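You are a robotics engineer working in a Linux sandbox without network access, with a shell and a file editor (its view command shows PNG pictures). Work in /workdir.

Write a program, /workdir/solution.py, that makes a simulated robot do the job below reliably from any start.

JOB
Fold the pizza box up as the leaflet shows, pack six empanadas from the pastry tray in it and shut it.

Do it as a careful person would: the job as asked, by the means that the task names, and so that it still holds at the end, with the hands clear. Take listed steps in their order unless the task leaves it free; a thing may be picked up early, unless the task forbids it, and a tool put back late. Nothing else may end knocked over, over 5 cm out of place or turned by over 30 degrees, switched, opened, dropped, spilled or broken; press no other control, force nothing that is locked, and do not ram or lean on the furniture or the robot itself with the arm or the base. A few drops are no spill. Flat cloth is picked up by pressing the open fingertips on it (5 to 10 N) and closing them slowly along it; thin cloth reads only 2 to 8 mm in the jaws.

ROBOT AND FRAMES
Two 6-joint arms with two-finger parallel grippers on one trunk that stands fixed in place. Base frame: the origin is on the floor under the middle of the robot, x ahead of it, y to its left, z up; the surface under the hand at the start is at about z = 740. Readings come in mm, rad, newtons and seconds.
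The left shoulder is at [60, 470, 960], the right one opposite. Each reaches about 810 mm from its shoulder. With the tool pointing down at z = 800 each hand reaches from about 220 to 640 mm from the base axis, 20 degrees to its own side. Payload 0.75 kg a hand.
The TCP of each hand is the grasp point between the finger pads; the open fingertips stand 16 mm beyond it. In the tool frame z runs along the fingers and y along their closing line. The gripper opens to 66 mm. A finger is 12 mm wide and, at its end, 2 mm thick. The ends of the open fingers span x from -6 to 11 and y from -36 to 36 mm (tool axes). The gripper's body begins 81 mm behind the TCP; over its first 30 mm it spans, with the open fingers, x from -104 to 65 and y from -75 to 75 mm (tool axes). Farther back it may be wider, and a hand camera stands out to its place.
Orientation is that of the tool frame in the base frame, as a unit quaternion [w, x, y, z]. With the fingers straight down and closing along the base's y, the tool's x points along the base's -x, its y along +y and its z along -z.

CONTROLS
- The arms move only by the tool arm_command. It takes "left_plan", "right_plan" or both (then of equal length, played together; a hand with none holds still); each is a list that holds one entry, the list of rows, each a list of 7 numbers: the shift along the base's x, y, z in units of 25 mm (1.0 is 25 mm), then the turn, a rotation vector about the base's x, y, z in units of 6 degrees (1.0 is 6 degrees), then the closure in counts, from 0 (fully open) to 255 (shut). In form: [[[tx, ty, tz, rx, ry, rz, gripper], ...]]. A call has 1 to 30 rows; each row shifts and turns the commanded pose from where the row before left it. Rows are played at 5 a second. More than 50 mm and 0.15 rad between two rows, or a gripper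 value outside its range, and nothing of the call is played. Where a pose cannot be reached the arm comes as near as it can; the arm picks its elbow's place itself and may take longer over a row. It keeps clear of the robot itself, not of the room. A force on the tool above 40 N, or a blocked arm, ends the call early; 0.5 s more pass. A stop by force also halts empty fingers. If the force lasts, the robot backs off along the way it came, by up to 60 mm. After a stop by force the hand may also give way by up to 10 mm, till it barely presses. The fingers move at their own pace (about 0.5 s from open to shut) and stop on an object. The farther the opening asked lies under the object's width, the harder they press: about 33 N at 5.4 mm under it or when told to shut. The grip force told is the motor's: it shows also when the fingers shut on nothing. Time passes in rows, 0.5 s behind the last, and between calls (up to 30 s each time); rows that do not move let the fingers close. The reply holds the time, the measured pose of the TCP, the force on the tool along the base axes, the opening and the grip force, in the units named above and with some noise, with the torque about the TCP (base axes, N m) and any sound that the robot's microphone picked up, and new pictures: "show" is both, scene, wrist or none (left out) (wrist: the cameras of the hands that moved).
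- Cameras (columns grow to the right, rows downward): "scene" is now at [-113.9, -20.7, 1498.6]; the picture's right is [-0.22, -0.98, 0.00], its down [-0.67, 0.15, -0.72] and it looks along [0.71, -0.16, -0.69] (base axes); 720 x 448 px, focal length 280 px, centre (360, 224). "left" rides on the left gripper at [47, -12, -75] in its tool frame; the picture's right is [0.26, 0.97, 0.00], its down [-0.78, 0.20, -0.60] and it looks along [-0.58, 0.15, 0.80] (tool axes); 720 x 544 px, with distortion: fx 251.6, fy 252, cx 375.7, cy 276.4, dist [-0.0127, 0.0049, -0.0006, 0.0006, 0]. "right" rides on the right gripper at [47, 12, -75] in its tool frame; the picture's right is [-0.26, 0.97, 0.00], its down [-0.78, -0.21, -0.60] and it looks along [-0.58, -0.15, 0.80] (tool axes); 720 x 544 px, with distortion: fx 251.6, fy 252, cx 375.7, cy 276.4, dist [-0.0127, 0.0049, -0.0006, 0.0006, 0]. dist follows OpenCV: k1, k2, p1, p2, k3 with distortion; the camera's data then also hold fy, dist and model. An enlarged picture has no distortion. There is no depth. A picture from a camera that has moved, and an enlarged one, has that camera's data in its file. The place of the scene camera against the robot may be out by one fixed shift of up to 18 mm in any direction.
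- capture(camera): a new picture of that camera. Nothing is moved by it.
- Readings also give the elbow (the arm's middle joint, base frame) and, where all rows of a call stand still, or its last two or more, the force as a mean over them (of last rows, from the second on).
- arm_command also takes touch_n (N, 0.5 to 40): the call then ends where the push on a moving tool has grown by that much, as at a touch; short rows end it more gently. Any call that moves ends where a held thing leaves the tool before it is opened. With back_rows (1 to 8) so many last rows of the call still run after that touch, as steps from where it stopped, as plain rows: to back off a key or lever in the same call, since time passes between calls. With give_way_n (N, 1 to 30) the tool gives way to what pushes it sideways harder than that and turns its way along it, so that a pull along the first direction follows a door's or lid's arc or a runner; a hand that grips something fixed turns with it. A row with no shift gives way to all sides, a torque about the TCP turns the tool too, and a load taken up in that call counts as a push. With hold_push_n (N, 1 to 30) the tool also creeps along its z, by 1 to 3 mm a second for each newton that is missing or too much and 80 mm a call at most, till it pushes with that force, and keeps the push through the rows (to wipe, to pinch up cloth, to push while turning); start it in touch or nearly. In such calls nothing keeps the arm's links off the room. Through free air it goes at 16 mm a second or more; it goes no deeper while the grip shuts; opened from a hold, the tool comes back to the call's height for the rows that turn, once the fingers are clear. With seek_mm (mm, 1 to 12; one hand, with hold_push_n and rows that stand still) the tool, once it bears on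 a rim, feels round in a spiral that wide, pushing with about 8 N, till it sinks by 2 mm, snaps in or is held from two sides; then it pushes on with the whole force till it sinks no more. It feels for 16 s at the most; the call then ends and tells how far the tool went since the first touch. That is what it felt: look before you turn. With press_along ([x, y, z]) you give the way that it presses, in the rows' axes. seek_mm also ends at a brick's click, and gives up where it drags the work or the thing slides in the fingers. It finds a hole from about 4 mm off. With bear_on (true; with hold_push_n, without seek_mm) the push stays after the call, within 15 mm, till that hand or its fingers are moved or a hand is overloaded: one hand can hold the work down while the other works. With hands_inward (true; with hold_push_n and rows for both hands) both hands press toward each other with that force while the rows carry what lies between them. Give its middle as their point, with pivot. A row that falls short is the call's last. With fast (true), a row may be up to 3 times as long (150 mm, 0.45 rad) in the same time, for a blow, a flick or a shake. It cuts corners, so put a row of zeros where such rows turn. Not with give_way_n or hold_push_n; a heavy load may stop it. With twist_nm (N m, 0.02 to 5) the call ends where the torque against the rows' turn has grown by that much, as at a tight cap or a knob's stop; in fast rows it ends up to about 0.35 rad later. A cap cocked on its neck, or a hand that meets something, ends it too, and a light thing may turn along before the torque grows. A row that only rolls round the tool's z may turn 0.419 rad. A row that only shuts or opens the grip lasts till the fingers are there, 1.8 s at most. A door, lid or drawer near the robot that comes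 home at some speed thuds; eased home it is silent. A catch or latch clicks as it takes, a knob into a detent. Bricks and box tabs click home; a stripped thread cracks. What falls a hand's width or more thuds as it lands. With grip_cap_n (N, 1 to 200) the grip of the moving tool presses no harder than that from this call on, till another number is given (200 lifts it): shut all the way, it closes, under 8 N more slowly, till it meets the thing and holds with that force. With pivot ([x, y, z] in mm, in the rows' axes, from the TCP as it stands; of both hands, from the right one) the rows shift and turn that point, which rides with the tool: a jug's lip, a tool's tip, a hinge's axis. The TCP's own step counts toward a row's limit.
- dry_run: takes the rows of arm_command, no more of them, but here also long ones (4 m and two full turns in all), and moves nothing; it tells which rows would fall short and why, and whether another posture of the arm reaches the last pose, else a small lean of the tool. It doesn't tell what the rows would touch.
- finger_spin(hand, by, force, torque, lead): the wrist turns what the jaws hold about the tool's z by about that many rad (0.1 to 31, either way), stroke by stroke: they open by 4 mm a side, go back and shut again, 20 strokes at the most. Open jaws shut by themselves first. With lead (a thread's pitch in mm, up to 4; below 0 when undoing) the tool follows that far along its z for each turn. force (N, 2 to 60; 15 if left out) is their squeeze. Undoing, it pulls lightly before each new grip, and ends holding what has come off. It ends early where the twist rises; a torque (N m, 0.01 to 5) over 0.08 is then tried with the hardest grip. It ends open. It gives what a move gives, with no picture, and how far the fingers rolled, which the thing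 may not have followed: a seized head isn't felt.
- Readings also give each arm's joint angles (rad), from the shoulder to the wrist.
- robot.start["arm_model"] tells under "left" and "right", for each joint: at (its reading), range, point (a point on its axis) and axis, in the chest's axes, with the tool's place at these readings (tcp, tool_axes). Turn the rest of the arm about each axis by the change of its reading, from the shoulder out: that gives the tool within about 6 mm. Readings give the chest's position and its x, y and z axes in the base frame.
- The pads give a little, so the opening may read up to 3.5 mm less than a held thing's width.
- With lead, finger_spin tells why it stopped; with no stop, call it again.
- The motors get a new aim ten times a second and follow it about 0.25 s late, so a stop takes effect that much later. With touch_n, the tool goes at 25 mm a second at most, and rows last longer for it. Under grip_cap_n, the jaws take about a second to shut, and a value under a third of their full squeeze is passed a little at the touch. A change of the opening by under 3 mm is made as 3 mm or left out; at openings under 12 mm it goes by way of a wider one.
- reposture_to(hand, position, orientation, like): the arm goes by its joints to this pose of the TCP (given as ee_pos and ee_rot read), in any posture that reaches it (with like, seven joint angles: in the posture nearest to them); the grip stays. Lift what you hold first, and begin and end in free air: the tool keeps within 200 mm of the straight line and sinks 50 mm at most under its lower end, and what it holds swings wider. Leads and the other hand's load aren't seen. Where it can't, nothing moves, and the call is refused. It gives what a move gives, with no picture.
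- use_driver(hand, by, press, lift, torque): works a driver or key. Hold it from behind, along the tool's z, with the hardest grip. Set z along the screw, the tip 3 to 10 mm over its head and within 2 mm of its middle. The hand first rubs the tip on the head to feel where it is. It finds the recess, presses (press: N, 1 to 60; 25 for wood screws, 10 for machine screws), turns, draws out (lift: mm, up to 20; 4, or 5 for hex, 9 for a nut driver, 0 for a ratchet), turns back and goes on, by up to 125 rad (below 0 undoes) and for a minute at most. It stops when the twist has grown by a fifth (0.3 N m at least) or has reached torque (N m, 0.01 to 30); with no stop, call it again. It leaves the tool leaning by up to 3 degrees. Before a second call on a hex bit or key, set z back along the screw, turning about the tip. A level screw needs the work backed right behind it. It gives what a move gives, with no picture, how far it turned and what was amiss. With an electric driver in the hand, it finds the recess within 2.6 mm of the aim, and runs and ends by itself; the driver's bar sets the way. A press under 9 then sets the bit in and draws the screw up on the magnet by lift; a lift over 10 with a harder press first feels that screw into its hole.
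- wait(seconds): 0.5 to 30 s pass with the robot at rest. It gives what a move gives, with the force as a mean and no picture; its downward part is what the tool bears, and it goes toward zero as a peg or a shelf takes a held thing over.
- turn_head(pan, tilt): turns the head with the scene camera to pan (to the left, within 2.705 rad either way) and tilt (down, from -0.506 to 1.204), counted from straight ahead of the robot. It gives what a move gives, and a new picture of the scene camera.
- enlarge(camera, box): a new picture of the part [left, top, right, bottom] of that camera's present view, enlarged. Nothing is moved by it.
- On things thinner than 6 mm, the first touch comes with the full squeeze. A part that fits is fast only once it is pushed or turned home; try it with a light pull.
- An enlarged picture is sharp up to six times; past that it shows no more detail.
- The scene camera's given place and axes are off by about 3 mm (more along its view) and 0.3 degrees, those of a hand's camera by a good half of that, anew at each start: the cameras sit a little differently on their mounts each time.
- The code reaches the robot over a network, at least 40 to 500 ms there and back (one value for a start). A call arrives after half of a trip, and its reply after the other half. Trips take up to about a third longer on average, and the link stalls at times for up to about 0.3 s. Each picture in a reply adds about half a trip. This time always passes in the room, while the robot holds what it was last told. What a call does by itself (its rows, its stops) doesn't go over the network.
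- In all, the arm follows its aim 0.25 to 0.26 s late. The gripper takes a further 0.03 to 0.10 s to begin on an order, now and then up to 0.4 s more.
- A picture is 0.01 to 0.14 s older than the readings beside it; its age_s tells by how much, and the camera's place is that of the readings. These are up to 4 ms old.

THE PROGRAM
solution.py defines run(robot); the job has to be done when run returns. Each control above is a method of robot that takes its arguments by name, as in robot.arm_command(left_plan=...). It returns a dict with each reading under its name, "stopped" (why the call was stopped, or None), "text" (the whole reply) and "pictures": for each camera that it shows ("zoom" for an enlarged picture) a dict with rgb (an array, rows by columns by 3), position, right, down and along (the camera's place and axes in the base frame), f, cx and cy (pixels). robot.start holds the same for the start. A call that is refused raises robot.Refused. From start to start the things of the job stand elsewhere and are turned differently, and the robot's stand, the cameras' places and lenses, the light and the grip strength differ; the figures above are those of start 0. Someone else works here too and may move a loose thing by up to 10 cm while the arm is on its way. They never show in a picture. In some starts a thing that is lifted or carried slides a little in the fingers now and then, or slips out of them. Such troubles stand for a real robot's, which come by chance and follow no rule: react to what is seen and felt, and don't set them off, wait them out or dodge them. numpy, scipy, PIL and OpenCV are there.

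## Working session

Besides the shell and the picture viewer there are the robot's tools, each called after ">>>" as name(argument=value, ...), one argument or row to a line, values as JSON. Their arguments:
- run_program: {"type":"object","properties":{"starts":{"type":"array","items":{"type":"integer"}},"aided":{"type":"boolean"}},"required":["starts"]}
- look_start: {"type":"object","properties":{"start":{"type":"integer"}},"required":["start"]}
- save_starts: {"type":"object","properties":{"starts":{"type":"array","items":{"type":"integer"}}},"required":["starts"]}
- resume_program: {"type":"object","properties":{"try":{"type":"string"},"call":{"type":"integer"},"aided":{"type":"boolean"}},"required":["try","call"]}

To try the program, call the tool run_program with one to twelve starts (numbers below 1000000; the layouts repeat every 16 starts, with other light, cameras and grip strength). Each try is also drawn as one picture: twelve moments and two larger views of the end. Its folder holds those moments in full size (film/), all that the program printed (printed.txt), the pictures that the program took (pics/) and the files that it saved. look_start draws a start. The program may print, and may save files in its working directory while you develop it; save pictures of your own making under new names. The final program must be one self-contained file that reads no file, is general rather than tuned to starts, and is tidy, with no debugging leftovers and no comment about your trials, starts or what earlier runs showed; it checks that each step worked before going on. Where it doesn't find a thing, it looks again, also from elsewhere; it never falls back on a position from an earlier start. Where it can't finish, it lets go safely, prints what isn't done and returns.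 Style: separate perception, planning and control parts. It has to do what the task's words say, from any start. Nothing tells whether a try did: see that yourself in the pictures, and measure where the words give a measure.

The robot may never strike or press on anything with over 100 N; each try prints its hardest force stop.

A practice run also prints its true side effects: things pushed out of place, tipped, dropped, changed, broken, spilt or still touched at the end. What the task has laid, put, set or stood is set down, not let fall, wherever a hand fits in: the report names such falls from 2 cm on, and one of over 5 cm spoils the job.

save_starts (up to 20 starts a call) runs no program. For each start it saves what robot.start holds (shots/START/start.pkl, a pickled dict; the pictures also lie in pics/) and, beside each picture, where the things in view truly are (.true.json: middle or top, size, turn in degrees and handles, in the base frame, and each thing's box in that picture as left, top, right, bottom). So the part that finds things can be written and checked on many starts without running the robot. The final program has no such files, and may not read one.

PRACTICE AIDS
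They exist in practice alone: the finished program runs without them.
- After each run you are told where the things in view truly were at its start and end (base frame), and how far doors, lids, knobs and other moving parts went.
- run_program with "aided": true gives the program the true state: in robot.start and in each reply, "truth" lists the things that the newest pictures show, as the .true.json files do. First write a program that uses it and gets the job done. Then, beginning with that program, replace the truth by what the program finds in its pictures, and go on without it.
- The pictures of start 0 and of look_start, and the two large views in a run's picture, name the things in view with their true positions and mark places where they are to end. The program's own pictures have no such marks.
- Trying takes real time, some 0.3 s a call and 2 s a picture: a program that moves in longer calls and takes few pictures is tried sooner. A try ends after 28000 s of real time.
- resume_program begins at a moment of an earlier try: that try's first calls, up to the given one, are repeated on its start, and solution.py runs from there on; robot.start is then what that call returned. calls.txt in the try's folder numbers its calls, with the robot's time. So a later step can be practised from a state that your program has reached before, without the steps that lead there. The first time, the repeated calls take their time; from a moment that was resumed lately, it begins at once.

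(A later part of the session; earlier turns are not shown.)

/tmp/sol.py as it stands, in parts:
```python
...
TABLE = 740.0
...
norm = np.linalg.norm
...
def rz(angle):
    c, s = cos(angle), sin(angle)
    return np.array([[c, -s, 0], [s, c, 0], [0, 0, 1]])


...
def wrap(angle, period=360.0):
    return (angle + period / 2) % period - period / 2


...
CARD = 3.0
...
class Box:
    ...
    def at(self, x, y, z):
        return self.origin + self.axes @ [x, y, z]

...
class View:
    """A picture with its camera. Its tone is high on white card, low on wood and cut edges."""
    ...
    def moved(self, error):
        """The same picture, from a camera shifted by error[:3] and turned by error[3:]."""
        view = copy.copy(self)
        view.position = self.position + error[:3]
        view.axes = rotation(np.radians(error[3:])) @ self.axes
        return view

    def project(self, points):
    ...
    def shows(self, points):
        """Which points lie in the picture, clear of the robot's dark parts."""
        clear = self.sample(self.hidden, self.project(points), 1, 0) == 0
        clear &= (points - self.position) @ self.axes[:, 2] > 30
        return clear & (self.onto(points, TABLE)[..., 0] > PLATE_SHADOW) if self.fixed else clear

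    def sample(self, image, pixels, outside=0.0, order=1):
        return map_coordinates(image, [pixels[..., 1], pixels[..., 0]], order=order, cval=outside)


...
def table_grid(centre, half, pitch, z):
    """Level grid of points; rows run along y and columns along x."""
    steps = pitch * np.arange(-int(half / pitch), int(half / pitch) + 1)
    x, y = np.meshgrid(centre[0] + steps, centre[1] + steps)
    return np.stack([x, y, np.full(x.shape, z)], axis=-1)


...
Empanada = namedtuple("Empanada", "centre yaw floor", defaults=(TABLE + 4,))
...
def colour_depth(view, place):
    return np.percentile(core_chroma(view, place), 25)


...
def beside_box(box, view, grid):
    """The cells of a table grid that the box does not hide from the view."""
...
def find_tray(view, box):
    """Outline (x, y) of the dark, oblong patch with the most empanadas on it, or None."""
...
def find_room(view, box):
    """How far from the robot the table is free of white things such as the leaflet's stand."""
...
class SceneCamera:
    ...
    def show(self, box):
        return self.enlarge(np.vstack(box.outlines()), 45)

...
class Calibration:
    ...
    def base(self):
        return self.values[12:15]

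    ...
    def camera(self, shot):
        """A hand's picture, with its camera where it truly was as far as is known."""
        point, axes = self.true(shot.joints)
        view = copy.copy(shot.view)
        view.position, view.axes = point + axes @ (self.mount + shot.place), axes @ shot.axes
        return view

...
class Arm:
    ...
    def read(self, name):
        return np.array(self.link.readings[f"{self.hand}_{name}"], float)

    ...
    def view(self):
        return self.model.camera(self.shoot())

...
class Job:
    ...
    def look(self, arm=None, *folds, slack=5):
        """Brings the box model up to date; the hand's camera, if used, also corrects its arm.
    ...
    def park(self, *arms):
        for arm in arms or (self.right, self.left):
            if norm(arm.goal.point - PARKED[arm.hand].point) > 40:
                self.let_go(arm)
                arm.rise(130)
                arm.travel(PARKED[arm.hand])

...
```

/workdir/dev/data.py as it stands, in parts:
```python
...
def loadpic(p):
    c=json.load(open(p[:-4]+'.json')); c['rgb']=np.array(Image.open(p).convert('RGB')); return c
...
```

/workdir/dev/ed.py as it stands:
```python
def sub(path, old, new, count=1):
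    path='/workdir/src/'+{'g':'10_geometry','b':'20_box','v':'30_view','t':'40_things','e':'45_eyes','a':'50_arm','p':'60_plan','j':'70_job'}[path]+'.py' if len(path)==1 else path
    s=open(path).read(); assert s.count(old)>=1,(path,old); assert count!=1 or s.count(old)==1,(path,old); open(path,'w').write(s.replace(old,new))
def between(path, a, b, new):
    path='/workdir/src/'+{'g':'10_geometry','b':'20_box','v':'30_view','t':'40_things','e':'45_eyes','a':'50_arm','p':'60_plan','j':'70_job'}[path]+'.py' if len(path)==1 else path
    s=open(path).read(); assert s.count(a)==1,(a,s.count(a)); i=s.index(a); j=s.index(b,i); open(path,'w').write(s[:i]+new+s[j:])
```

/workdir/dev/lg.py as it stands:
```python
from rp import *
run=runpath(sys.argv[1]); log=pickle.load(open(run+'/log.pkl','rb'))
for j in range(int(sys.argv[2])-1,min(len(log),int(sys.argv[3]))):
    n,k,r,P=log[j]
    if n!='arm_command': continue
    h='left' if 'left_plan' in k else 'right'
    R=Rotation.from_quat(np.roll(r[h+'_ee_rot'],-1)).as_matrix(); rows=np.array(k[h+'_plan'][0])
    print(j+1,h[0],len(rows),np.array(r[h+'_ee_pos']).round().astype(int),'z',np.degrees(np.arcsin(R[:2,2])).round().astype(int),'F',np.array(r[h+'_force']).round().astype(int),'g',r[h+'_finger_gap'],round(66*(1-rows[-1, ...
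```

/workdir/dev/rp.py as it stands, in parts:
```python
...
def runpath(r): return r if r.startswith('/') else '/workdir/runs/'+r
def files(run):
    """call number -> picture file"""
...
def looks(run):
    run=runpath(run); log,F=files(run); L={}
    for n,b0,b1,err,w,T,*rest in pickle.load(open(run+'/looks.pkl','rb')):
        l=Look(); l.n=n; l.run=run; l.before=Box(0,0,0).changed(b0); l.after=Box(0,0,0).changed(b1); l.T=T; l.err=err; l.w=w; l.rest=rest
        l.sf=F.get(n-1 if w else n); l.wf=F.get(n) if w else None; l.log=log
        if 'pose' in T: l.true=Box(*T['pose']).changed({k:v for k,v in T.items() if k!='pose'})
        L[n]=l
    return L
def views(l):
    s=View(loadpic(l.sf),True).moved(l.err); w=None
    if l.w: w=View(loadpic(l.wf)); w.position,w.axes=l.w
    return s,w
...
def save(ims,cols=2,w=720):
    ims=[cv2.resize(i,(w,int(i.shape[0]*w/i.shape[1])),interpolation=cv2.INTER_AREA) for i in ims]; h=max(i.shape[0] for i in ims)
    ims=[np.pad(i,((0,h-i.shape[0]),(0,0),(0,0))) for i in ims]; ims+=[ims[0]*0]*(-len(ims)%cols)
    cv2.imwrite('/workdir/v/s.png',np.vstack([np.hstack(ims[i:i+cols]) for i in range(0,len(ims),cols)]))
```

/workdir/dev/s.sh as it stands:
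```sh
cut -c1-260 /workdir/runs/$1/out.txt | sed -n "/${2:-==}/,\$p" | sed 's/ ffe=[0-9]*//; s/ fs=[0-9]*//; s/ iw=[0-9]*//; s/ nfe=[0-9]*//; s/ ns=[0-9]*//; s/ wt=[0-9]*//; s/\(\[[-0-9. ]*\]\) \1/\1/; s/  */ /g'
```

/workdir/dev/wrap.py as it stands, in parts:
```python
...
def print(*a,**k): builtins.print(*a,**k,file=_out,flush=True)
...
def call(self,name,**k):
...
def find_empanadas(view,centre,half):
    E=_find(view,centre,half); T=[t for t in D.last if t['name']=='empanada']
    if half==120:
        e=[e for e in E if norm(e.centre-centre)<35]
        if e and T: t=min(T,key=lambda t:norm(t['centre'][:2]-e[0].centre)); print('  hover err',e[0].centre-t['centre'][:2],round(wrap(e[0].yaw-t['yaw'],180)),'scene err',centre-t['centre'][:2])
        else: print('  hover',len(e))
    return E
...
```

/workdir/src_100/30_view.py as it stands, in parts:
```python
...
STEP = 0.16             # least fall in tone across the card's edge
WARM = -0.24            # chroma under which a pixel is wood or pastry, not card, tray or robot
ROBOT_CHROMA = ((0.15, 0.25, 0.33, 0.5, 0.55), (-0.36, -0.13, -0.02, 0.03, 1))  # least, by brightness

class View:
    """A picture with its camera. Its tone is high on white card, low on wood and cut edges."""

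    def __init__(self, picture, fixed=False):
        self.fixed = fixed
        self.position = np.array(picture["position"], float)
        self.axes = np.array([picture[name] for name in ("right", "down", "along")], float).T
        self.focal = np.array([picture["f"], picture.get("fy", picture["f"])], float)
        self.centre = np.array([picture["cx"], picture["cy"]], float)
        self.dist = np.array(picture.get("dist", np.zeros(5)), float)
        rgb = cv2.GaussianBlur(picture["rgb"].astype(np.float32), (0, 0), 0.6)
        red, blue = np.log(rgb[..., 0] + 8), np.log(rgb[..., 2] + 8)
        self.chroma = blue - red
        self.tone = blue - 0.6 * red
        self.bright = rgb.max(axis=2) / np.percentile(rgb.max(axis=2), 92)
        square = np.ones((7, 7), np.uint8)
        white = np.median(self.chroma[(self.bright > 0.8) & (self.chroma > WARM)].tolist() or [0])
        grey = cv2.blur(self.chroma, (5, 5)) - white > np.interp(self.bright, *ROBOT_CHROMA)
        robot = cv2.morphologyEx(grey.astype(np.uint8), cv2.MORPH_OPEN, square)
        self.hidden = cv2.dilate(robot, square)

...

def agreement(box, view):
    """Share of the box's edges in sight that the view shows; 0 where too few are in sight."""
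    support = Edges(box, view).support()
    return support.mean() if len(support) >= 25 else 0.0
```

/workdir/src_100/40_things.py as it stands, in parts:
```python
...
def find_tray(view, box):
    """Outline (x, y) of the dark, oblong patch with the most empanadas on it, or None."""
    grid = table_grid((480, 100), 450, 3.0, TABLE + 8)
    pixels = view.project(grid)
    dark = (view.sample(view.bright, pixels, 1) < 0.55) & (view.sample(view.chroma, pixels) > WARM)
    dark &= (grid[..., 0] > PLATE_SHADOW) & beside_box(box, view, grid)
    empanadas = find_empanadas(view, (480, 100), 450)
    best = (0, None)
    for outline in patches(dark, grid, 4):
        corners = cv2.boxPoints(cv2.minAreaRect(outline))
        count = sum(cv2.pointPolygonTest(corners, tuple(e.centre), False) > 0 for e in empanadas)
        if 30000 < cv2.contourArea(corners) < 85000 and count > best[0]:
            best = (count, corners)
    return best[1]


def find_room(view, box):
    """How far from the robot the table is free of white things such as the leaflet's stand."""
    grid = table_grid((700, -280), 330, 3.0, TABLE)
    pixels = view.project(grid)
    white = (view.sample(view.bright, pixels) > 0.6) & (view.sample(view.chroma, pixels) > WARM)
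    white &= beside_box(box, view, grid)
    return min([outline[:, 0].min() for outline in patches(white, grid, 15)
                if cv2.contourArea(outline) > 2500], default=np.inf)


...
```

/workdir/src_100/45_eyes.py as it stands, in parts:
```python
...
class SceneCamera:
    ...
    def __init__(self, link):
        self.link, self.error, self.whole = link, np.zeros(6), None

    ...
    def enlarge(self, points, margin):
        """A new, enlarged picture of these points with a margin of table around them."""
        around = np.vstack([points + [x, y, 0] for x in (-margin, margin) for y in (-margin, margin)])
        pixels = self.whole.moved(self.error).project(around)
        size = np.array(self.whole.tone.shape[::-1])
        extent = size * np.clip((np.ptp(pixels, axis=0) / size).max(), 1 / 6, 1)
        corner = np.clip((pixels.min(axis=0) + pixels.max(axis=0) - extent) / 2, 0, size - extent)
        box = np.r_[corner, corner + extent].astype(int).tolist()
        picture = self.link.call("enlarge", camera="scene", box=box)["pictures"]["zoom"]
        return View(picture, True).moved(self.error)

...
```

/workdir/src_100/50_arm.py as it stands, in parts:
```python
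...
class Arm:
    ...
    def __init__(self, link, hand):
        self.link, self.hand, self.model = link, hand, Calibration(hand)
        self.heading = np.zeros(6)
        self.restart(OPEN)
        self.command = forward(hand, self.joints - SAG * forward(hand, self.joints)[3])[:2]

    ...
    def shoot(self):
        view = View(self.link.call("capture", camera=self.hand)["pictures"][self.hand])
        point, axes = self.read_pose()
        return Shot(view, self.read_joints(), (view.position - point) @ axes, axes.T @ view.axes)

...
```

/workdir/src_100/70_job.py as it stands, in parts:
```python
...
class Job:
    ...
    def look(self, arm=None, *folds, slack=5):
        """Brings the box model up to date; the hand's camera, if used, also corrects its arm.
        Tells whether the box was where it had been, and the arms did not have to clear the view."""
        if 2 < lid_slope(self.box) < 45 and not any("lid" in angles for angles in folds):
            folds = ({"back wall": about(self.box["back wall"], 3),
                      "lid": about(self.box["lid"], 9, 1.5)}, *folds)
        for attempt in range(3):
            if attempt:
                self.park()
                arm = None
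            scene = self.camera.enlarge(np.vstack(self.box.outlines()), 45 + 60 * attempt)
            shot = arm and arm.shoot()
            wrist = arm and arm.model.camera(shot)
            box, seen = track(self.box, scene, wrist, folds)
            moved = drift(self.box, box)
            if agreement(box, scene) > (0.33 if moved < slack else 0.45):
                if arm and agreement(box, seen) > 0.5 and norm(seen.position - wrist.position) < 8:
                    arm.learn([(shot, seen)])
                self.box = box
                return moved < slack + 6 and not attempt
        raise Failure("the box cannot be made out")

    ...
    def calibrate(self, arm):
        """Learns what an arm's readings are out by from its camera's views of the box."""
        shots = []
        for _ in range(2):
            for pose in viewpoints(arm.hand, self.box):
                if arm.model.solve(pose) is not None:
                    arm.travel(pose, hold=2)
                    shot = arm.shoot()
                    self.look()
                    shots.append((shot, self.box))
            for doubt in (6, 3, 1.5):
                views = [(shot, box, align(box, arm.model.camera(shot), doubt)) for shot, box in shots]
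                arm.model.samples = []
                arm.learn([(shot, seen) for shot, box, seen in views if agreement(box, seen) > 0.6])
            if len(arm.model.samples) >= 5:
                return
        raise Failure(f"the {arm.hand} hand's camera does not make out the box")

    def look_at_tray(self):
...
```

```bash
cd /workdir && cat dev/data.py | head -40; cat dev/wrap.py; ls runs/100_start50/pics | sed -n 1,12p; ls runs/100_start50/pics | wc -l; ls runs/100_start50/pics | grep true | head
```

```text
import sys,glob,json,pickle,re; sys.path.insert(0,'/workdir/dev')
import numpy as np
from PIL import Image
def src(*pats):
    g={}
    for f in sorted(glob.glob('/workdir/src/[0-9]*.py')): exec(compile(open(f).read(),f,'exec'),g)
    return g
def loadpic(p):
    c=json.load(open(p[:-4]+'.json')); c['rgb']=np.array(Image.open(p).convert('RGB')); return c
NAME={'left':'far','right':'near'}
def myname(n):
    n=n.replace('pizza box ','').replace('lid wing','wing').replace('lid flap','flap')
    return ' '.join(NAME.get(w,w) for w in n.split())
PIV={'pizza box':(0,0),'back wall':(0,-111.6),'front wall':(0,111.6),'far side':(126.5,0),'near side':(-126.5,0)}
def truepose(T):
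    a=[];b=[];y0=None
    for t in T:
        n=myname(t['name'])
        if n in PIV: a.append(PIV[n]); b.append(t.get('pivot',t['centre'])[:2])
        if n=='pizza box': y0=t['yaw']+180
    if len(a)<3: return None
    a=np.array(a,float);b=np.array(b,float);a0,b0=a.mean(0),b.mean(0);H=(a-a0).T@(b-b0); y=np.arctan2(H[0,1]-H[1,0],H[0,0]+H[1,1])
    c,s=np.cos(y),np.sin(y); o=b0-np.array([[c,-s],[s,c]])@a0
    return o[0],o[1],np.degrees(y)
def items(run):
    log=pickle.load(open(run+'/log.pkl','rb')); files={}
    for f in sorted(glob.glob(run+'/pics/*.json')):
        if 'true' in f: continue
        c=json.load(open(f)); files.setdefault(f.split('_')[-1][:-5],[]).append((f[:-5]+'.png',np.array(c['position'])))
    st={}; last=None; out=[]
    for j,(n,k,r,P) in enumerate(log):
        if 'right_ee_pos' in r: last=r
        T=r.get('truth',[]); st.update({myname(t['name']):t['now'] for t in T if 'now' in t}); p=truepose(T)
        if p: st.update(zip(('x','y','yaw'),p))
        for cam,c in P.items():
            L=files.get(cam,[])
            while L:
                f,pos=L.pop(0)
                if np.abs(pos-np.array(c['position'])).max()<.06: out.append([f,cam,last,dict(st),j]); break
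    return out


# ---------------- dev wrapper ----------------
import pickle, sys, types, builtins, traceback, time as _time, os
_m=types.ModuleType('sol'); _m.__dict__.update(globals()); sys.modules['sol']=_m
for _c in list(globals().values()):
    if isinstance(_c,type) and _c.__module__==Job.__module__ and _c is not Job: _c.__module__='sol'
_out=open('out.txt','w')
def print(*a,**k): builtins.print(*a,**k,file=_out,flush=True)
np.set_printoptions(precision=1,suppress=True,linewidth=200)
_NAME={'left':'far','right':'near'}
def _name(n):
    n=n.replace('pizza box ','').replace('lid wing','wing').replace('lid flap','flap')
    return ' '.join(_NAME.get(w,w) for w in n.split())
_PIV={'pizza box':(0,0),'back wall':(0,-111.6),'front wall':(0,111.6),'far side':(126.5,0),'near side':(-126.5,0)}
def _truepose(T):
    a=[];b=[]
    for t in T:
        n=_name(t['name'])
        if n in _PIV: a.append(_PIV[n]); b.append(t.get('pivot',t['centre'])[:2])
    if len(a)<3: return None
    a=np.array(a,float);b=np.array(b,float);a0,b0=a.mean(0),b.mean(0);H=(a-a0).T@(b-b0); y=np.degrees(np.arctan2(H[0,1]-H[1,0],H[0,0]+H[1,1]))
    return np.r_[b0-rz(y)[:2,:2]@a0,y]
_ab=lambda n:''.join(w[0] for w in n.split())
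class D: T={}; log=[]; n=0; job=None; pics=[]; E=[]; last=[]
_call=Link.call
def call(self,name,**k):
    r=_call(self,name,**k); D.n+=1
    T=r.get('truth',[]); D.T.update({_name(t['name']):t['now'] for t in T if 'now' in t}); p=_truepose(T)
    if p is not None: D.T['pose']=p
    if name=='enlarge' or r['pictures']: D.last=T
    D.log.append((name,k,{a:b for a,b in r.items() if a!='pictures'},{a:{x:y for x,y in b.items() if x!='rgb'} for a,b in r['pictures'].items()}))
    if r.get('stopped'):
        s=r['stopped']; f=sys._getframe(); st=[]
        while f: st.append(f); f=f.f_back
        where=[f"{f.f_code.co_name}:{f.f_lineno}" for f in st if 'Job' in f.f_code.co_qualname][:1]
        print(f'   stop#{D.n}','held' if 'held thing' in s else s.split('(')[1][:62],*where)
    for l in r['text'].split('\n'):
        if 'out of reach' in l or 'heard' in l: print(f'   !!#{D.n}',l.replace('out of reach, approached as far as the arm can','OOR')[:130])
    return r
Link.call=call
_track=track; CHEAT=False
def track(box,scene,wrist,folds):
    b,seen=_track(box,scene,wrist,folds); names=list({n:0 for a in folds for n in a})
    e=(np.array([b[k] for k in PLACE])-D.T['pose']) if 'pose' in D.T else ''
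    s=' '.join(f"{_ab(n)}={b[n]:.0f}/{D.T.get(n,np.nan):.0f}" for n in names)
    w=f"w{agreement(b,seen):.2f} {seen.position-wrist.position}" if wrist else ''
    D.pics.append((D.n,dict(box.state),dict(b.state),D.job.camera.error.copy(),wrist and (wrist.position,wrist.axes),dict(D.T),folds,bool(wrist)))
    bad={n:D.T[n] for n in names if n in D.T and abs(b[n]-D.T[n])>7}
    print(f"  look#{D.n} {b['x']:.0f},{b['y']:.0f},{b['yaw']:.0f} e{e} s{agreement(b,scene):.2f}",w,s,'WRONG' if bad else '')
    return (b.changed(bad) if CHEAT else b),seen
_learn=Calibration.learn
def learn(self,S):
    _learn(self,S)
    if len(S)!=1: print('  learn',len(S),[round(float(norm(self.camera(a).position-b.position)),1) for a,b in S])
Calibration.learn=learn
def _wrapm(name,after=None):
    f=getattr(Job,name)
    def g(self,*a,**k):
        r=f(self,*a,**k); after(self,a,r); return r
    setattr(Job,name,g)
def _all(job):
    if 'truth' not in job.link.robot.start: return ''
    r=job.link.call('capture',camera='scene'); return ' '.join(f"{_ab(n)}={v:.0f}" for n,v in sorted(D.T.items()) if n!='pose' and abs(v)>.9)+f" {D.T.get('pose')}"
_insist=Job.insist
def insist(self,attempt,tries,trouble):
    def a(c):
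        try: return attempt(c)
        except Blocked as e: print('  BLOCKED',e,[f'{f.name}:{f.lineno}' for f in traceback.extract_tb(e.__traceback__)][1:4]); raise
    return _insist(self,a,tries,trouble)
Job.insist=insist
_wrapm('stroke',lambda s,a,r:print(f'  stroke {a[0].panel} aim {a[1]} sq {a[2]} full {r}'))
_place=Job.place
def place(self,*a):
    n=D.n; _place(self,*a)
    if D.n>n: print(f'  placed {a[0]} in {D.n-n}')
Job.place=place
_wrapm('look_at_tray',lambda s,a,r:print('  tray',s.tray.mean(0),s.tray[:,1].min().round(),'room',s.room))
_wrapm('calibrate',lambda s,a,r:print('  cal',a[0].hand,len(a[0].model.samples),np.degrees(a[0].model.values[:12]),a[0].model.values[12:]))
_wrapm('raise_front',lambda s,a,r:print('  raised',_all(s)))
_wrapm('push_inner_wall',lambda s,a,r:print('  pushed',_all(s)))
_wrapm('bring_lid_over',lambda s,a,r:print('  over',_all(s)))
_wrapm('tuck_and_press',lambda s,a,r:print('  tucked',_all(s)))
_wrapm('grip',lambda s,a,r:print('  grip',a[0].hand,a[0].gap,r,'lean',np.degrees(np.arcsin(a[0].goal.axes[:2,2]))))
_wrapm('look_for_empanadas',lambda s,a,r:print('  packed',len(s.packed),'strays',len(r[0]),'loose',len(r[1]),'tray',s.tray.mean(0)))
_lower=Arm.lower
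def lower(self,p,a,b):
    h=_lower(self,p,a,b); print(f'  lower {h:.1f}/{self.goal.point[2]-p.point[2]:.0f} xy{self.pose.point[:2]-p.point[:2]}'); return h
Arm.lower=lower
def _emps(job):
    if 'truth' not in job.link.robot.start: return ''
    T=job.link.call('capture',camera='scene')['truth']; p=D.T['pose']; b=Box(*p)
    return [(*b.local(np.array(t['centre'])).round().astype(int).tolist(),int(wrap(t['yaw']-p[2],180)),t['tilt']) for t in T if t['name']=='empanada' and b.local(np.array(t['centre']))[1]<125],[t['centre'][:2] for t in T if 'tray' in t['name']]
_wrapm('carry',lambda s,a,r:print('  carry',a[0].hand,a[1].centre,r,_emps(s)))
_find=find_empanadas
def find_empanadas(view,centre,half):
    E=_find(view,centre,half); T=[t for t in D.last if t['name']=='empanada']
    if half==120:
        e=[e for e in E if norm(e.centre-centre)<35]
        if e and T: t=min(T,key=lambda t:norm(t['centre'][:2]-e[0].centre)); print('  hover err',e[0].centre-t['centre'][:2],round(wrap(e[0].yaw-t['yaw'],180)),'scene err',centre-t['centre'][:2])
        else: print('  hover',len(e))
    return E
def _save(job,i):
    rob=job.link.robot; rd=job.link.readings; job.link.robot=job.link.readings=None
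    pickle.dump((job.__dict__,D.T),open(f'ck{i}.pkl','wb')); job.link.robot=rob; job.link.readings=rd
def run(robot):
    job=Job(robot); first=0; D.job=job
    if RESUME:
        job.__dict__,D.T=pickle.load(open(RESUME,'rb')); job.link.robot=robot; job.link.readings=robot.start; first=int(RESUME[-5])+1; job.link.arms=[job.left,job.right]; job.__dict__.setdefault('packed',[]); job.__dict__.setdefault('blocked',False)
    steps=job.steps(); t0=_time.time()
    try:
        for i,(name,step) in list(enumerate(steps))[first:LAST+1]:
            print('==',name); step(); job.link.wait(.5); _save(job,i); n=D.n
            print(f'CK{i} call {n} t {job.link.readings["time_s"]:.0f} real {_time.time()-t0:.0f}',_all(job))
        print('DONE',_emps(job))
    except (Failure,robot.Refused) as e:
        print('FAILED',repr(e),[f'{f.name}:{f.lineno}' for f in traceback.extract_tb(e.__traceback__)][1:],_all(job)); job.let_go()
    except Exception: print(traceback.format_exc())
    print('END real',round(_time.time()-t0),'cpu',round(_time.process_time()))
    pickle.dump(D.log,open('log.pkl','wb')); pickle.dump(D.pics,open('looks.pkl','wb'))
_wrapm('lift_lid',lambda s,a,r:print('  lifted',a,_all(s)))
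_wrapm('fork_wing',lambda s,a,r:print('  forked',a,_all(s)))
_wait=Link.wait
def wait(self,seconds):
    _wait(self,seconds)
    if seconds==8 and sys._getframe(1).f_code.co_name!='stroke': print('  holding',_all(D.job))
Link.wait=wait
000_left.json
000_left.png
000_right.json
000_right.png
000_scene.json
000_scene.png
010_scene.json
010_scene.png
011_zoom.json
011_zoom.png
012_zoom.json
012_zoom.png
618
```

```bash
cd /workdir && python3 - <<'EOF'
import sys; sys.path.insert(0,'dev')
from ed import *
sub('v','''    """A picture with its camera. Its tone is high on white card, low on wood and cut edges."""

    def __init__(self, picture, fixed=False):
''','''    """A picture with its camera. Its tone is high on white card, low on wood and cut edges.
    Its chroma is the lower the more orange a thing is, and zero where it has the given cast."""

    def __init__(self, picture, fixed=False, cast=0.0):
''')
sub('v','self.chroma = blue - red\n','self.chroma = blue - red - cast\n')
sub('v','''def agreement(box, view):''','''def colour_cast(box, views):
    """The chroma that the views show on the box's white base."""
    spots = np.array([box.at(x, y, CARD) for x in range(-90, 91, 10) for y in range(-80, 81, 10)])
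    seen = [view.sample(view.chroma, view.project(spots[view.shows(spots)])) for view in views]
    return float(np.median(np.concatenate(seen).tolist() or [0]))


def agreement(box, view):''')
sub('e','self.link, self.error, self.whole = link, np.zeros(6), None','self.link, self.error, self.cast, self.whole = link, np.zeros(6), 0.0, None')
sub('e','return View(picture, True).moved(self.error)','return View(picture, True, self.cast).moved(self.error)')
sub('a','        self.heading = np.zeros(6)\n','        self.heading, self.cast = np.zeros(6), 0.0\n')
sub('a','''        view = View(self.link.call("capture", camera=self.hand)["pictures"][self.hand])
''','''        view = View(self.link.call("capture", camera=self.hand)["pictures"][self.hand], cast=self.cast)
''')
sub('j','''            if len(arm.model.samples) >= 5:
                return
''','''            if len(arm.model.samples) >= 5:
                arm.cast += colour_cast(self.box, [seen for _, _, seen in views])
                return
''')
sub('j','''        self.park()
        self.look()
        self.room =''','''        self.park()
        self.look()
        self.camera.cast += colour_cast(self.box, [self.camera.show(self.box)])
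        self.room =''')
s=open('dev/wrap.py').read()
s=s.replace("job.__dict__.setdefault('blocked',False)","job.__dict__.setdefault('blocked',False); [o.__dict__.setdefault('cast',0.) for o in (job.left,job.right,job.camera)]")
open('dev/wrap.py','w').write(s)
EOF
cd dev && cat > wb4.py <<'EOF'
from rp import *
np.set_printoptions(precision=2)
def emp(t): return Empanada(np.array(t['centre'][:2],float),t['yaw'])
for r in sys.argv[1:]:
    L=looks(r); ks=sorted(L); log,F=files(runpath(r))
    l=L[ks[7]] if len(ks)>7 else L[ks[-1]]; s,_=views(l); cast=colour_cast(l.after,[s])
    # the tray picture of the survey: two enlarges after the look
    for n in range(l.n+1,l.n+6):
        if n in F and 'zoom' in F[n]:
            v=View(loadpic(F[n]),True,cast).moved(l.err); T=log[n-1][2]['truth']
            tr=[t for t in T if 'tray' in t['name']]
            if v.shows(np.array([[455,380,740.]]))[0] and tr: break
    E=[emp(t) for t in T if t['name']=='empanada']; c=np.array(tr[0]['centre'][:2])
    g=table_grid(c,260,3,TABLE+4); px=v.project(g); ch=v.sample(v.chroma,px); br=v.sample(v.bright,px)
    loc=(g[...,:2]-c)@rz(tr[0]['yaw'])[:2,:2]; hs=np.array(tr[0]['size'][:2])/2
    ins=(abs(loc)<hs-8).all(-1)&(br<0.4)&(ch>-0.45)&(g[...,0]>245); out=(abs(loc)>hs+12).any(-1)&(abs(loc)<hs+60).all(-1)&(g[...,0]>300)&beside_box(l.after,v,g)
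    found=find_empanadas(v,(480,100),450); tp=[e for e in found if any(norm(e.centre-t.centre)<30 for t in E)]
    fp=[e for e in found if not any(norm(e.centre-t.centre)<30 for t in E)]
    tray=find_tray(v,l.after)
    print(r[-11:],'cast %.2f'%cast,'tray',np.percentile(ch[ins],[10,50,90]),'wood',np.percentile(ch[out],[2,50,90,98]),'emp %.2f..%.2f'%(min(colour_depth(v,e) for e in E),max(colour_depth(v,e) for e in E)),'tp',len(tp),'fp',[round(colour_depth(v,e),2) for e in fp],None if tray is None else (tray.mean(0)-c).round(),None if tray is None else int(cv2.contourArea(tray)/1000))
EOF
python3 wb4.py $(ls ../runs | grep -E '^(094|100)_')
```

```text
Traceback (most recent call last):
  File "/workdir/dev/wb4.py", line 13, in <module>
    E=[emp(t) for t in T if t['name']=='empanada']; c=np.array(tr[0]['centre'][:2])
                                                               ~~^^^
IndexError: list index out of range
```

```bash
cd /workdir/dev && python3 - <<'EOF'
from rp import *
r='094_start34'; L=looks(r); ks=sorted(L); log,F=files(runpath(r)); print(ks[:10])
for n in range(25,48): print(n,log[n-1][0],log[n-1][1] if log[n-1][0]=='enlarge' else '',[t for t in log[n-1][2].get('truth',[]) if 'tray' in t['name']][:1] if log[n-1][0]=='enlarge' else '')
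EOF
```

```text
[12, 15, 18, 22, 25, 29, 32, 36, 43, 47]
25 enlarge {'camera': 'scene', 'box': [310, 199, 572, 362]} []
26 arm_command  
27 arm_command  
28 capture  
29 enlarge {'camera': 'scene', 'box': [310, 199, 572, 362]} []
30 arm_command  
31 capture  
32 enlarge {'camera': 'scene', 'box': [310, 199, 572, 362]} []
33 arm_command  
34 arm_command  
35 arm_command  
36 enlarge {'camera': 'scene', 'box': [309, 197, 568, 358]} []
37 enlarge {'camera': 'scene', 'box': [291, 134, 493, 260]} []
38 enlarge {'camera': 'scene', 'box': [158, 191, 395, 338]} []
39 wait  
40 capture  
41 arm_command  
42 arm_command  
43 enlarge {'camera': 'scene', 'box': [310, 199, 572, 362]} []
44 arm_command  
45 arm_command  
46 arm_command  
47 enlarge {'camera': 'scene', 'box': [324, 185, 570, 338]} []
```

```bash
cd /workdir/dev && python3 - <<'EOF'
from rp import *
r='094_start34'; log,F=files(runpath(r))
for n in (38,40): print(n,[t for t in log[n-1][2].get('truth',[]) if 'box' not in t['name']][:3])
EOF
```

```text
38 [{'name': 'empanada', 'centre': [484.0, 204.0, 758.0], 'size': [95.0, 47.0, 29.0], 'yaw': 76.0, 'tilt': 0, 'foot_top_z': [744.0, 773.0]}, {'name': 'empanada', 'centre': [298.0, 124.0, 758.0], 'size': [95.0, 47.0, 29.0], 'yaw': 81.0, 'tilt': 0, 'foot_top_z': [744.0, 773.0]}, {'name': 'empanada', 'centre': [380.0, 107.0, 758.0], 'size': [95.0, 47.0, 29.0], 'yaw': 77.0, 'tilt': 0, 'foot_top_z': [744.0, 773.0]}]
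40 [{'name': 'empanada', 'centre': [484.0, 204.0, 758.0], 'size': [95.0, 47.0, 29.0], 'yaw': 76.0, 'tilt': 0, 'foot_top_z': [744.0, 773.0]}, {'name': 'empanada', 'centre': [298.0, 124.0, 758.0], 'size': [95.0, 47.0, 29.0], 'yaw': 81.0, 'tilt': 0, 'foot_top_z': [744.0, 773.0]}, {'name': 'empanada', 'centre': [380.0, 107.0, 758.0], 'size': [95.0, 47.0, 29.0], 'yaw': 77.0, 'tilt': 0, 'foot_top_z': [744.0, 773.0]}]
```

```bash
cd /workdir/dev && cat > wb4.py <<'EOF'
from rp import *
np.set_printoptions(precision=2)
def emp(t): return Empanada(np.array(t['centre'][:2],float),t['yaw'])
for r in sys.argv[1:]:
    L=looks(r); ks=sorted(L); log,F=files(runpath(r))
    k=next(k for k in ks if log[k][0]=='enlarge' and log[k+1][0]=='enlarge'); l=L[k]; s,_=views(l); cast=colour_cast(l.after,[s]); n=k+2
    v=View(loadpic(F[n]),True,cast).moved(l.err); T=log[n-1][2]['truth']
    E=[emp(t) for t in T if t['name']=='empanada']; tray=find_tray(v,l.after)
    if tray is None: print(r,'NO TRAY'); continue
    c=tray.mean(0); d=tray[1]-tray[0]; yaw=np.degrees(np.arctan2(d[1],d[0])); hs=np.array([norm(d),norm(tray[2]-tray[1])])/2
    g=table_grid(c,260,3,TABLE+4); px=v.project(g); ch=v.sample(v.chroma,px); br=v.sample(v.bright,px)
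    loc=(g[...,:2]-c)@rz(yaw)[:2,:2]
    ins=(abs(loc)<hs-8).all(-1)&(br<0.55)&(ch>-0.4)&(g[...,0]>245); out=(abs(loc)>hs+12).any(-1)&(abs(loc)<hs+60).all(-1)&(g[...,0]>300)&beside_box(l.after,v,g)
    found=find_empanadas(v,(480,100),450); tp=[e for e in found if any(norm(e.centre-t.centre)<30 for t in E)]
    fp=[e for e in found if not any(norm(e.centre-t.centre)<30 for t in E)]
    room=find_room(View(loadpic(F[n-1]),True,cast).moved(l.err),l.after)
    print(r[-11:],'cast %.2f'%cast,'tray',np.percentile(ch[ins],[10,50,90]),'wood',np.percentile(ch[out],[2,50,90,98]),'emp %.2f..%.2f'%(min(colour_depth(v,e) for e in E),max(colour_depth(v,e) for e in E)),'tp',len(tp),len(E),'fp',[round(float(colour_depth(v,e)),2) for e in fp],(2*hs).round(),round(room))
EOF
python3 wb4.py $(ls ../runs | grep -E '^(094|100)_')
```

```text
094_start34 cast 0.04 tray [-0.1  -0.02 -0.  ] wood [-0.47 -0.41 -0.32 -0.25] emp -1.09..-1.03 tp 6 6 fp [-0.67] [280. 237.] 607
094_start35 cast 0.01 tray [-0.13 -0.04 -0.01] wood [-0.49 -0.43 -0.32 -0.27] emp -0.99..-0.96 tp 6 6 fp [-2.05, -0.68] [235. 271.] 682
094_start36 cast 0.01 tray [-0.11 -0.03 -0.01] wood [-0.49 -0.42 -0.32 -0.28] emp -1.05..-0.95 tp 6 6 fp [-1.9] [273. 236.] 736
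094_start38 cast 0.01 tray [-0.1  -0.03 -0.01] wood [-0.51 -0.44 -0.32 -0.28] emp -1.11..-0.98 tp 6 6 fp [-0.67] [242. 235.] 595
094_start40 cast 0.07 tray [-0.09 -0.01  0.02] wood [-0.49 -0.42 -0.31 -0.28] emp -1.07..-0.94 tp 6 6 fp [] [236. 274.] 655
094_start41 cast 0.14 tray [-0.07 -0.01  0.01] wood [-0.47 -0.42 -0.31 -0.25] emp -1.01..-0.98 tp 6 6 fp [-1.76] [220. 237.] 559
094_start42 cast -0.03 tray [-0.09 -0.04 -0.01] wood [-0.51 -0.44 -0.35 -0.3 ] emp -1.17..-1.06 tp 6 6 fp [-0.83] [239. 271.] 745
094_start43 cast -0.04 tray [-0.16 -0.03 -0.  ] wood [-0.49 -0.43 -0.34 -0.3 ] emp -1.08..-0.97 tp 6 6 fp [-1.95, -0.67] [274. 236.] 760
094_start44 cast 0.07 tray [-0.14 -0.    0.02] wood [-0.46 -0.39 -0.28 -0.23] emp -1.01..-0.96 tp 6 6 fp [-1.95, -0.74, -0.73] [207. 234.] 589
094_start45 cast 0.00 tray [-0.13 -0.03 -0.02] wood [-0.48 -0.41 -0.33 -0.27] emp -1.02..-0.99 tp 6 6 fp [-0.71, -0.76, -0.83] [236. 236.] 565
094_start46 cast 0.08 tray [-0.07 -0.01  0.01] wood [-0.44 -0.37 -0.26 -0.22] emp -1.00..-0.96 tp 6 6 fp [-0.67] [244. 238.] 571
094_start47 cast 0.11 tray [-0.08 -0.02 -0.  ] wood [-0.48 -0.42 -0.29 -0.25] emp -1.19..-1.02 tp 6 6 fp [] [273. 237.] 625
100_start48 cast -0.26 tray [-0.25 -0.04  0.11] wood [-0.51 -0.42 -0.26 -0.2 ] emp -0.95..-0.87 tp 6 6 fp [] [276. 285.] 685
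100_start49 cast -0.09 tray [-0.13 -0.02 -0.  ] wood [-0.48 -0.42 -0.32 -0.26] emp -1.01..-0.97 tp 6 6 fp [-0.76] [271. 240.] 676
100_start50 cast -0.12 tray [-0.11  0.    0.08] wood [-0.49 -0.37 -0.24 -0.18] emp -1.11..-0.97 tp 6 6 fp [] [281. 237.] 604
100_start51 cast -0.02 tray [-0.13 -0.04 -0.02] wood [-0.49 -0.43 -0.31 -0.27] emp -1.03..-0.98 tp 6 6 fp [-0.7] [236. 272.] 682
100_start52 cast 0.02 tray [-0.12 -0.01  0.01] wood [-0.49 -0.4  -0.29 -0.25] emp -1.18..-1.03 tp 6 6 fp [-0.62, -0.71] [275. 236.] 739
100_start53 cast 0.14 tray [-0.1   0.    0.02] wood [-0.48 -0.4  -0.29 -0.26] emp -1.11..-1.01 tp 6 6 fp [-0.69] [280. 236.] 628
100_start54 cast 0.02 tray [-0.11  0.    0.02] wood [-0.48 -0.41 -0.28 -0.25] emp -1.10..-1.03 tp 6 6 fp [-0.77, -2.06, -0.73, -0.88] [243. 236.] 595
100_start57 cast -0.02 tray [-0.1  -0.01  0.  ] wood [-0.47 -0.41 -0.28 -0.23] emp -1.01..-0.97 tp 6 6 fp [-0.67] [223. 236.] 556
100_start59 cast 0.00 tray [-0.14 -0.05 -0.03] wood [-0.5  -0.42 -0.33 -0.29] emp -1.11..-0.99 tp 6 6 fp [-2.09] [268. 235.] 760
100_start60 cast 0.06 tray [-0.15 -0.04 -0.01] wood [-0.47 -0.41 -0.33 -0.27] emp -1.00..-0.95 tp 6 6 fp [-2.01, -0.75, -0.65] [234. 210.] 586
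100_start61 cast -0.15 tray [-0.16 -0.04 -0.02] wood [-0.48 -0.41 -0.32 -0.26] emp -1.02..-0.99 tp 6 6 fp [-1.87, -0.7] [236. 232.] 562
100_start63 cast -0.03 tray [-0.14 -0.02 -0.  ] wood [-0.46 -0.39 -0.27 -0.23] emp -1.29..-1.11 tp 6 6 fp [-2.04, -0.67] [271. 237.] 625
```

```bash
cd /workdir && python3 - <<'EOF'
import sys; sys.path.insert(0,'dev')
from ed import *
sub('v','''WARM = -0.24            # chroma under which a pixel is wood or pastry, not card, tray or robot
''','''GREY = -0.15            # chroma over which a pixel is card, paper, tray or robot
WARM = -0.26            # chroma under which it is wood or pastry
''')
sub('t','(view.sample(view.bright, pixels, 1) < 0.55) & (view.sample(view.chroma, pixels) > WARM)','(view.sample(view.bright, pixels, 1) < 0.55) & (view.sample(view.chroma, pixels) > GREY)')
sub('t','(view.sample(view.bright, pixels) > 0.6) & (view.sample(view.chroma, pixels) > WARM)','(view.sample(view.bright, pixels) > 0.6) & (view.sample(view.chroma, pixels) > GREY)')
EOF
cd dev; python3 wb4.py $(ls ../runs | grep -E '^(094|100)_') | sed 's/tray.*emp/emp/'
```

```text
094_start34 cast 0.04 emp -1.09..-1.03 tp 6 6 fp [-0.67] [275. 235.] 607
094_start35 cast 0.01 emp -0.99..-0.96 tp 6 6 fp [-2.06, -0.68] [234. 269.] 682
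094_start36 cast 0.01 emp -1.05..-0.95 tp 6 6 fp [-1.9] [269. 234.] 736
094_start38 cast 0.01 emp -1.11..-0.98 tp 6 6 fp [-0.67] [240. 234.] 595
094_start40 cast 0.07 emp -1.07..-0.94 tp 6 6 fp [] [235. 272.] 655
094_start41 cast 0.14 emp -1.01..-0.98 tp 6 6 fp [-1.76] [217. 237.] 559
094_start42 cast -0.03 emp -1.17..-1.06 tp 6 6 fp [-0.83] [235. 269.] 745
094_start43 cast -0.04 emp -1.08..-0.97 tp 6 6 fp [-1.95, -0.67] [270. 233.] 760
094_start44 cast 0.07 emp -1.01..-0.96 tp 6 6 fp [-1.95, -0.74, -0.73] [207. 231.] 589
094_start45 cast 0.00 emp -1.02..-0.99 tp 6 6 fp [-0.71, -0.76, -0.83] [234. 233.] 565
094_start46 cast 0.08 emp -1.00..-0.96 tp 6 6 fp [-0.67] [242. 237.] 571
094_start47 cast 0.11 emp -1.19..-1.02 tp 6 6 fp [] [270. 236.] 625
100_start48 cast -0.26 emp -0.95..-0.87 tp 6 6 fp [] [272. 237.] 685
100_start49 cast -0.09 emp -1.01..-0.97 tp 6 6 fp [-0.76] [270. 233.] 676
100_start50 cast -0.12 emp -1.11..-0.97 tp 6 6 fp [] [268. 237.] 604
100_start51 cast -0.02 emp -1.03..-0.98 tp 6 6 fp [-0.7] [234. 270.] 682
100_start52 cast 0.02 emp -1.18..-1.03 tp 6 6 fp [-0.62, -0.71] [268. 235.] 739
100_start53 cast 0.14 emp -1.11..-1.01 tp 6 6 fp [-0.69] [271. 235.] 628
100_start54 cast 0.02 emp -1.10..-1.03 tp 6 6 fp [-0.77, -2.07, -0.73, -0.88] [237. 234.] 595
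100_start57 cast -0.02 emp -1.01..-0.97 tp 6 6 fp [-0.67] [220. 236.] 556
100_start59 cast 0.00 emp -1.11..-0.99 tp 6 6 fp [-2.09] [267. 234.] 760
100_start60 cast 0.06 emp -1.00..-0.95 tp 6 6 fp [-2.01, -0.75, -0.65] [207. 231.] 586
100_start61 cast -0.15 emp -1.02..-0.99 tp 6 6 fp [-1.87, -0.7] [234. 229.] 562
100_start63 cast -0.03 emp -1.29..-1.11 tp 6 6 fp [-2.04, -0.67] [269. 236.] 625
```

```bash
cd /workdir/dev && python3 lg.py 100_start57 474 500; cd ..; bash dev/s.sh 100_start57 '^CK3'
```

```text
474 r 6 [ 439 -137  770] z [ 2 -1] F [2 1 1] g 65.9 66 f 0  
475 r 7 [ 440 -136  757] z [2 0] F [ 0  0 17] g 65.7 66 f 0  
476 r 7 [ 440 -142  757] z [2 0] F [ 5  5 20] g 52.1 52 f 0  
477 r 13 [ 440 -159  764] z [ 1 22] F [ 9  8 14] g 38.2 39 f 0  
478 r 9 [ 438 -168  768] z [ 0 43] F [ 5  4 17] g 48.8 51 f 0  
479 l 8 [ 346 -157  849] z [ 12 -35] F [-4  8  1] g 0.0 0 f 16  
482 l 3 [ 344 -155  819] z [ 12 -34] F [ 0 -2  1] g 0.0 0 f 17  
483 l 9 [ 345 -154  802] z [ 12 -34] F [ 3 -3 17] g 0.0 0 f 16  
484 r 8 [ 442 -223  815] z [ 0 44] F [ 4  1 -3] g 65.9 66 f 0  
485 r 9 [ 490 -158  835] z [-10   0] F [-9 -5  1] g 54.9 56 f 0  
488 r 3 [ 487 -157  807] z [-10   0] F [1 0 2] g 54.9 56 f 0  
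489 r 10 [ 488 -162  794] z [-10   0] F [-13  -8  28] g 42.0 37 f 9  
490 l 12 [344 -89 804] z [ 10 -32] F [-3  8  1] g 0.0 0 f 16 STOP 
491 r 2 [ 482 -147  785] z [-10   2] F [ 5 10  9] g 40.7 37 f 7  
492 r 5 [ 492 -156  800] z [-8  1] F [-1 -1 -2] g 54.5 55 f 0  
493 r 4 [ 504 -155  859] z [-8  1] F [-2 -1 -3] g 54.5 55 f 0  
494 r 3 [ 504 -156  885] z [-8  1] F [-1 -1 -3] g 54.5 55 f 0  
495 l 4 [346 -93 812] z [ 11 -32] F [ 0  0 -3] g 14.1 14 f 0  
496 l 4 [337 -62 866] z [ 11 -33] F [ 4 -6 -2] g 14.1 14 f 0  
497 l 2 [338 -63 880] z [ 11 -33] F [ 3 -4 -2] g 14.1 14 f 0  
499 r 2 [ 504 -159  883] z [-9  1] F [5 3 0] g 54.5 55 f 0  
500 r 30 [ 511 -529  941] z [-5  1] F [ 8 -1  0] g 65.5 66 f 0  
CK3 call 424 t 950 real 1231 fbe=82 nbe=80 [ 413.2 -264.7 1.5]
== folding the front wall up and over and locking its tabs
 look#429 407,-263,1 e[-6.4 1.9 -0.4] s0.68 w0.64 [-1.5 -1.4 -0.6] fw=-0/0 
 stroke front wall aim 91 sq 10 full False
 look#440 407,-263,1 e[-6.7 1.7 -0.3] s0.64 w0.48 [ 0.7 -2.2 -1.7] fw=23/22 
 stroke front wall aim 91 sq 11 full False
 look#451 404,-272,1 e[-6.4 1.4 -0.1] s0.61 w0.54 [-1.1 0.9 1.9] fw=38/37 
 stroke front wall aim 91 sq 10 full True
 look#462 401,-277,1 e[-6.4 1.5 -0.3] s0.66 w0.63 [ 1.8 -0.5 -1.9] fw=48/50 
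 look#464 400,-277,1 e[-6.5 1.5 -0.3] s0.65 
 look#468 401,-261,1 e[-6.7 1.7 -0.4] s0.63 
 placed front wall in 6
 look#472 401,-261,1 e[-6.5 1.6 -0.3] s0.64 w0.67 [-0.5 -0.9 1.1] 
 look#481 401,-260,1 e[-6.2 1.4 -0.4] s0.60 w0.68 [-0.5 -0.9 1.1]/58 
 raised fbe=82 fw=87 nbe=80 [ 406.5 -261.6 1.5]
 look#487 400,-261,1 e[-6.5 1. -0.4] s0.61 fw=91/87/96/3/92/91 
 stop#490 left hand): the arm was blocked; the commanded pose is now the push_inner_wall:1712
 BLOCKED the left hand was stopped ['attempt:1783', 'g:2090', 'push_inner_wall:1712']
 look#498 358,-219,-19 e[-9.3 2. 0.6] s0.36 
 look#505 359,-219,-20 e[-7.9 1.5 0.3] s0.41 
 look#506 360,-220,-20 e[-7.5 1.3 0.4] s0.42 
FAILED Failure('the box cannot be made out') ['fold_front:1788', 'insist:2100', 'insist:1564', 'look:1481'] fbe=82 fw=51 nbe=80 [ 367. -221. -19.9]
END real 1505 cpu 80
```

```bash
cd /workdir/dev && python3 - <<'EOF'
from rp import *
r='100_start57'; log,F=files(runpath(r))
for n in (483,489,490): print(n,log[n-1][2]['text'][:900],'\n')
print(np.array(log[489][1]['left_plan'][0])[:,:3]*25)
save([cv2.imread(F[n]) for n in (480,481,487,498)],2,640)
EOF
```

```text
483 time_s: 1076.7
left_ee_pos: [345.0, -154.1, 802.3]
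left_ee_rot: [0.295, 0.948, -0.027, 0.116]
left_force: [2.7, -3.4, 17.3]
left_mean force: [3.78, -3.4, 17.53]
left_ft_torque: [-0.31, -0.15, 0.09]
left_finger_gap: 0.0
left_finger_force: 15.7
left_joint angles: [1.126, 1.012, 0.0, 0.925, 0.108, 0.564, -2.147]
left_elbow: [182.9, 212.1, 1069.2]
right_ee_pos: [437.7, -168.2, 768.3]
right_ee_rot: [0.015, -0.031, 0.929, 0.369]
right_force: [6.2, 4.6, 18.9]
right_mean force: [6.1, 4.64, 18.8]
right_ft_torque: [-0.43, -0.11, -0.01]
right_finger_gap: 49.6
right_finger_force: 0.1
right_joint angles: [0.412, 0.679, 0.0, 1.833, 1.258, 0.723, -0.689]
right_elbow: [275.0, -376.0, 1156.1]
left joints allow a turn about the tool's z of: [0.873, -5.236]
chest position: [-0.2, 0.3, 959.9]
chest axes: [[1.0, 0.0, 0.0002], [0.0, 1.0, -0.0001], [-0.0002, 0.0001, 1.0]]
head pan, tilt: [-0.201, 0.848] 

489 time_s: 1088.0
left_ee_pos: [345.3, -153.1, 801.1]
left_ee_rot: [0.293, 0.949, -0.026, 0.115]
left_force: [3.1, 1.9, 18.6]
left_mean force: [2.26, 1.19, 18.97]
left_ft_torque: [-0.36, -0.12, 0.05]
left_finger_gap: 0.0
left_finger_force: 16.0
left_joint angles: [1.124, 1.012, 0.0, 0.923, 0.11, 0.567, -2.147]
left_elbow: [184.1, 211.9, 1067.9]
right_ee_pos: [488.1, -161.8, 793.8]
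right_ee_rot: [-0.085, -0.03, 0.996, 0.004]
right_force: [-12.9, -7.7, 27.8]
right_mean force: [-13.12, -8.93, 28.88]
right_ft_torque: [-0.71, 0.38, -0.2]
right_finger_gap: 42.0
right_finger_force: 9.1
right_joint angles: [0.588, 0.916, 0.0, 1.012, 0.098, 1.356, 0.499]
right_elbow: [287.7, -318.0, 1096.0]
right joints allow a turn about the tool's z of: [2.443, -3.491]
chest position: [-0.4, 0.1, 960.2]
chest axes: [[1.0, 0.0, 0.0008], [0.0, 1.0, 0.0], [-0.0008, 0.0, 1.0]]
head pan, tilt: [-0.201, 0.848] 

490 time_s: 1090.4
left_ee_pos: [343.7, -89.0, 804.0]
left_ee_rot: [0.271, 0.956, -0.039, 0.106]
left_force: [-3.0, 7.6, 1.1]
left_ft_torque: [0.09, 0.05, 0.11]
left_finger_gap: 0.0
left_finger_force: 16.1
left_joint angles: [1.072, 0.813, 0.0, 1.293, 0.209, 0.461, -2.311]
left_elbow: [184.1, 243.0, 1122.9]
right_ee_pos: [481.2, -145.6, 785.7]
right_ee_rot: [-0.085, -0.031, 0.996, 0.018]
right_force: [-1.6, -1.7, 0.4]
right_ft_torque: [-0.1, -0.13, -0.06]
right_finger_gap: 40.9
right_finger_force: 6.6
right_joint angles: [0.611, 0.932, 0.0, 1.012, 0.127, 1.326, 0.506]
right_elbow: [286.0, -312.2, 1091.0]
left joints allow a turn about the tool's z of: [0.698, -5.236]
chest position: [-0.1, -0.1, 960.0]
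chest axes: [[1.0, 0.0, 0.0], [0.0, 1.0, 0.0], [0.0, 0.0, 1.0]]
head pan, tilt: [-0.201, 0.848]
stops so far: 1
stopped in row 9 (left hand): the arm was blocked; the commanded pose is now the 

[[ 13.2 -12.8  39.7]
 [  5.9  -6.6  26.8]
 [  5.4  -5.6  27.2]
 [ -2.5  11.1   5.5]
 [ -0.5   8.2  11.6]
 [ -0.8  19.8   8.7]
 [ -0.8  19.8   8.8]
 [ -0.8  19.7   8.9]
 [ -0.8  19.7   8.9]
 [ -0.8  19.7   9. ]
 [ -0.8  19.6   9.1]
 [  0.    0.    0. ]]
```

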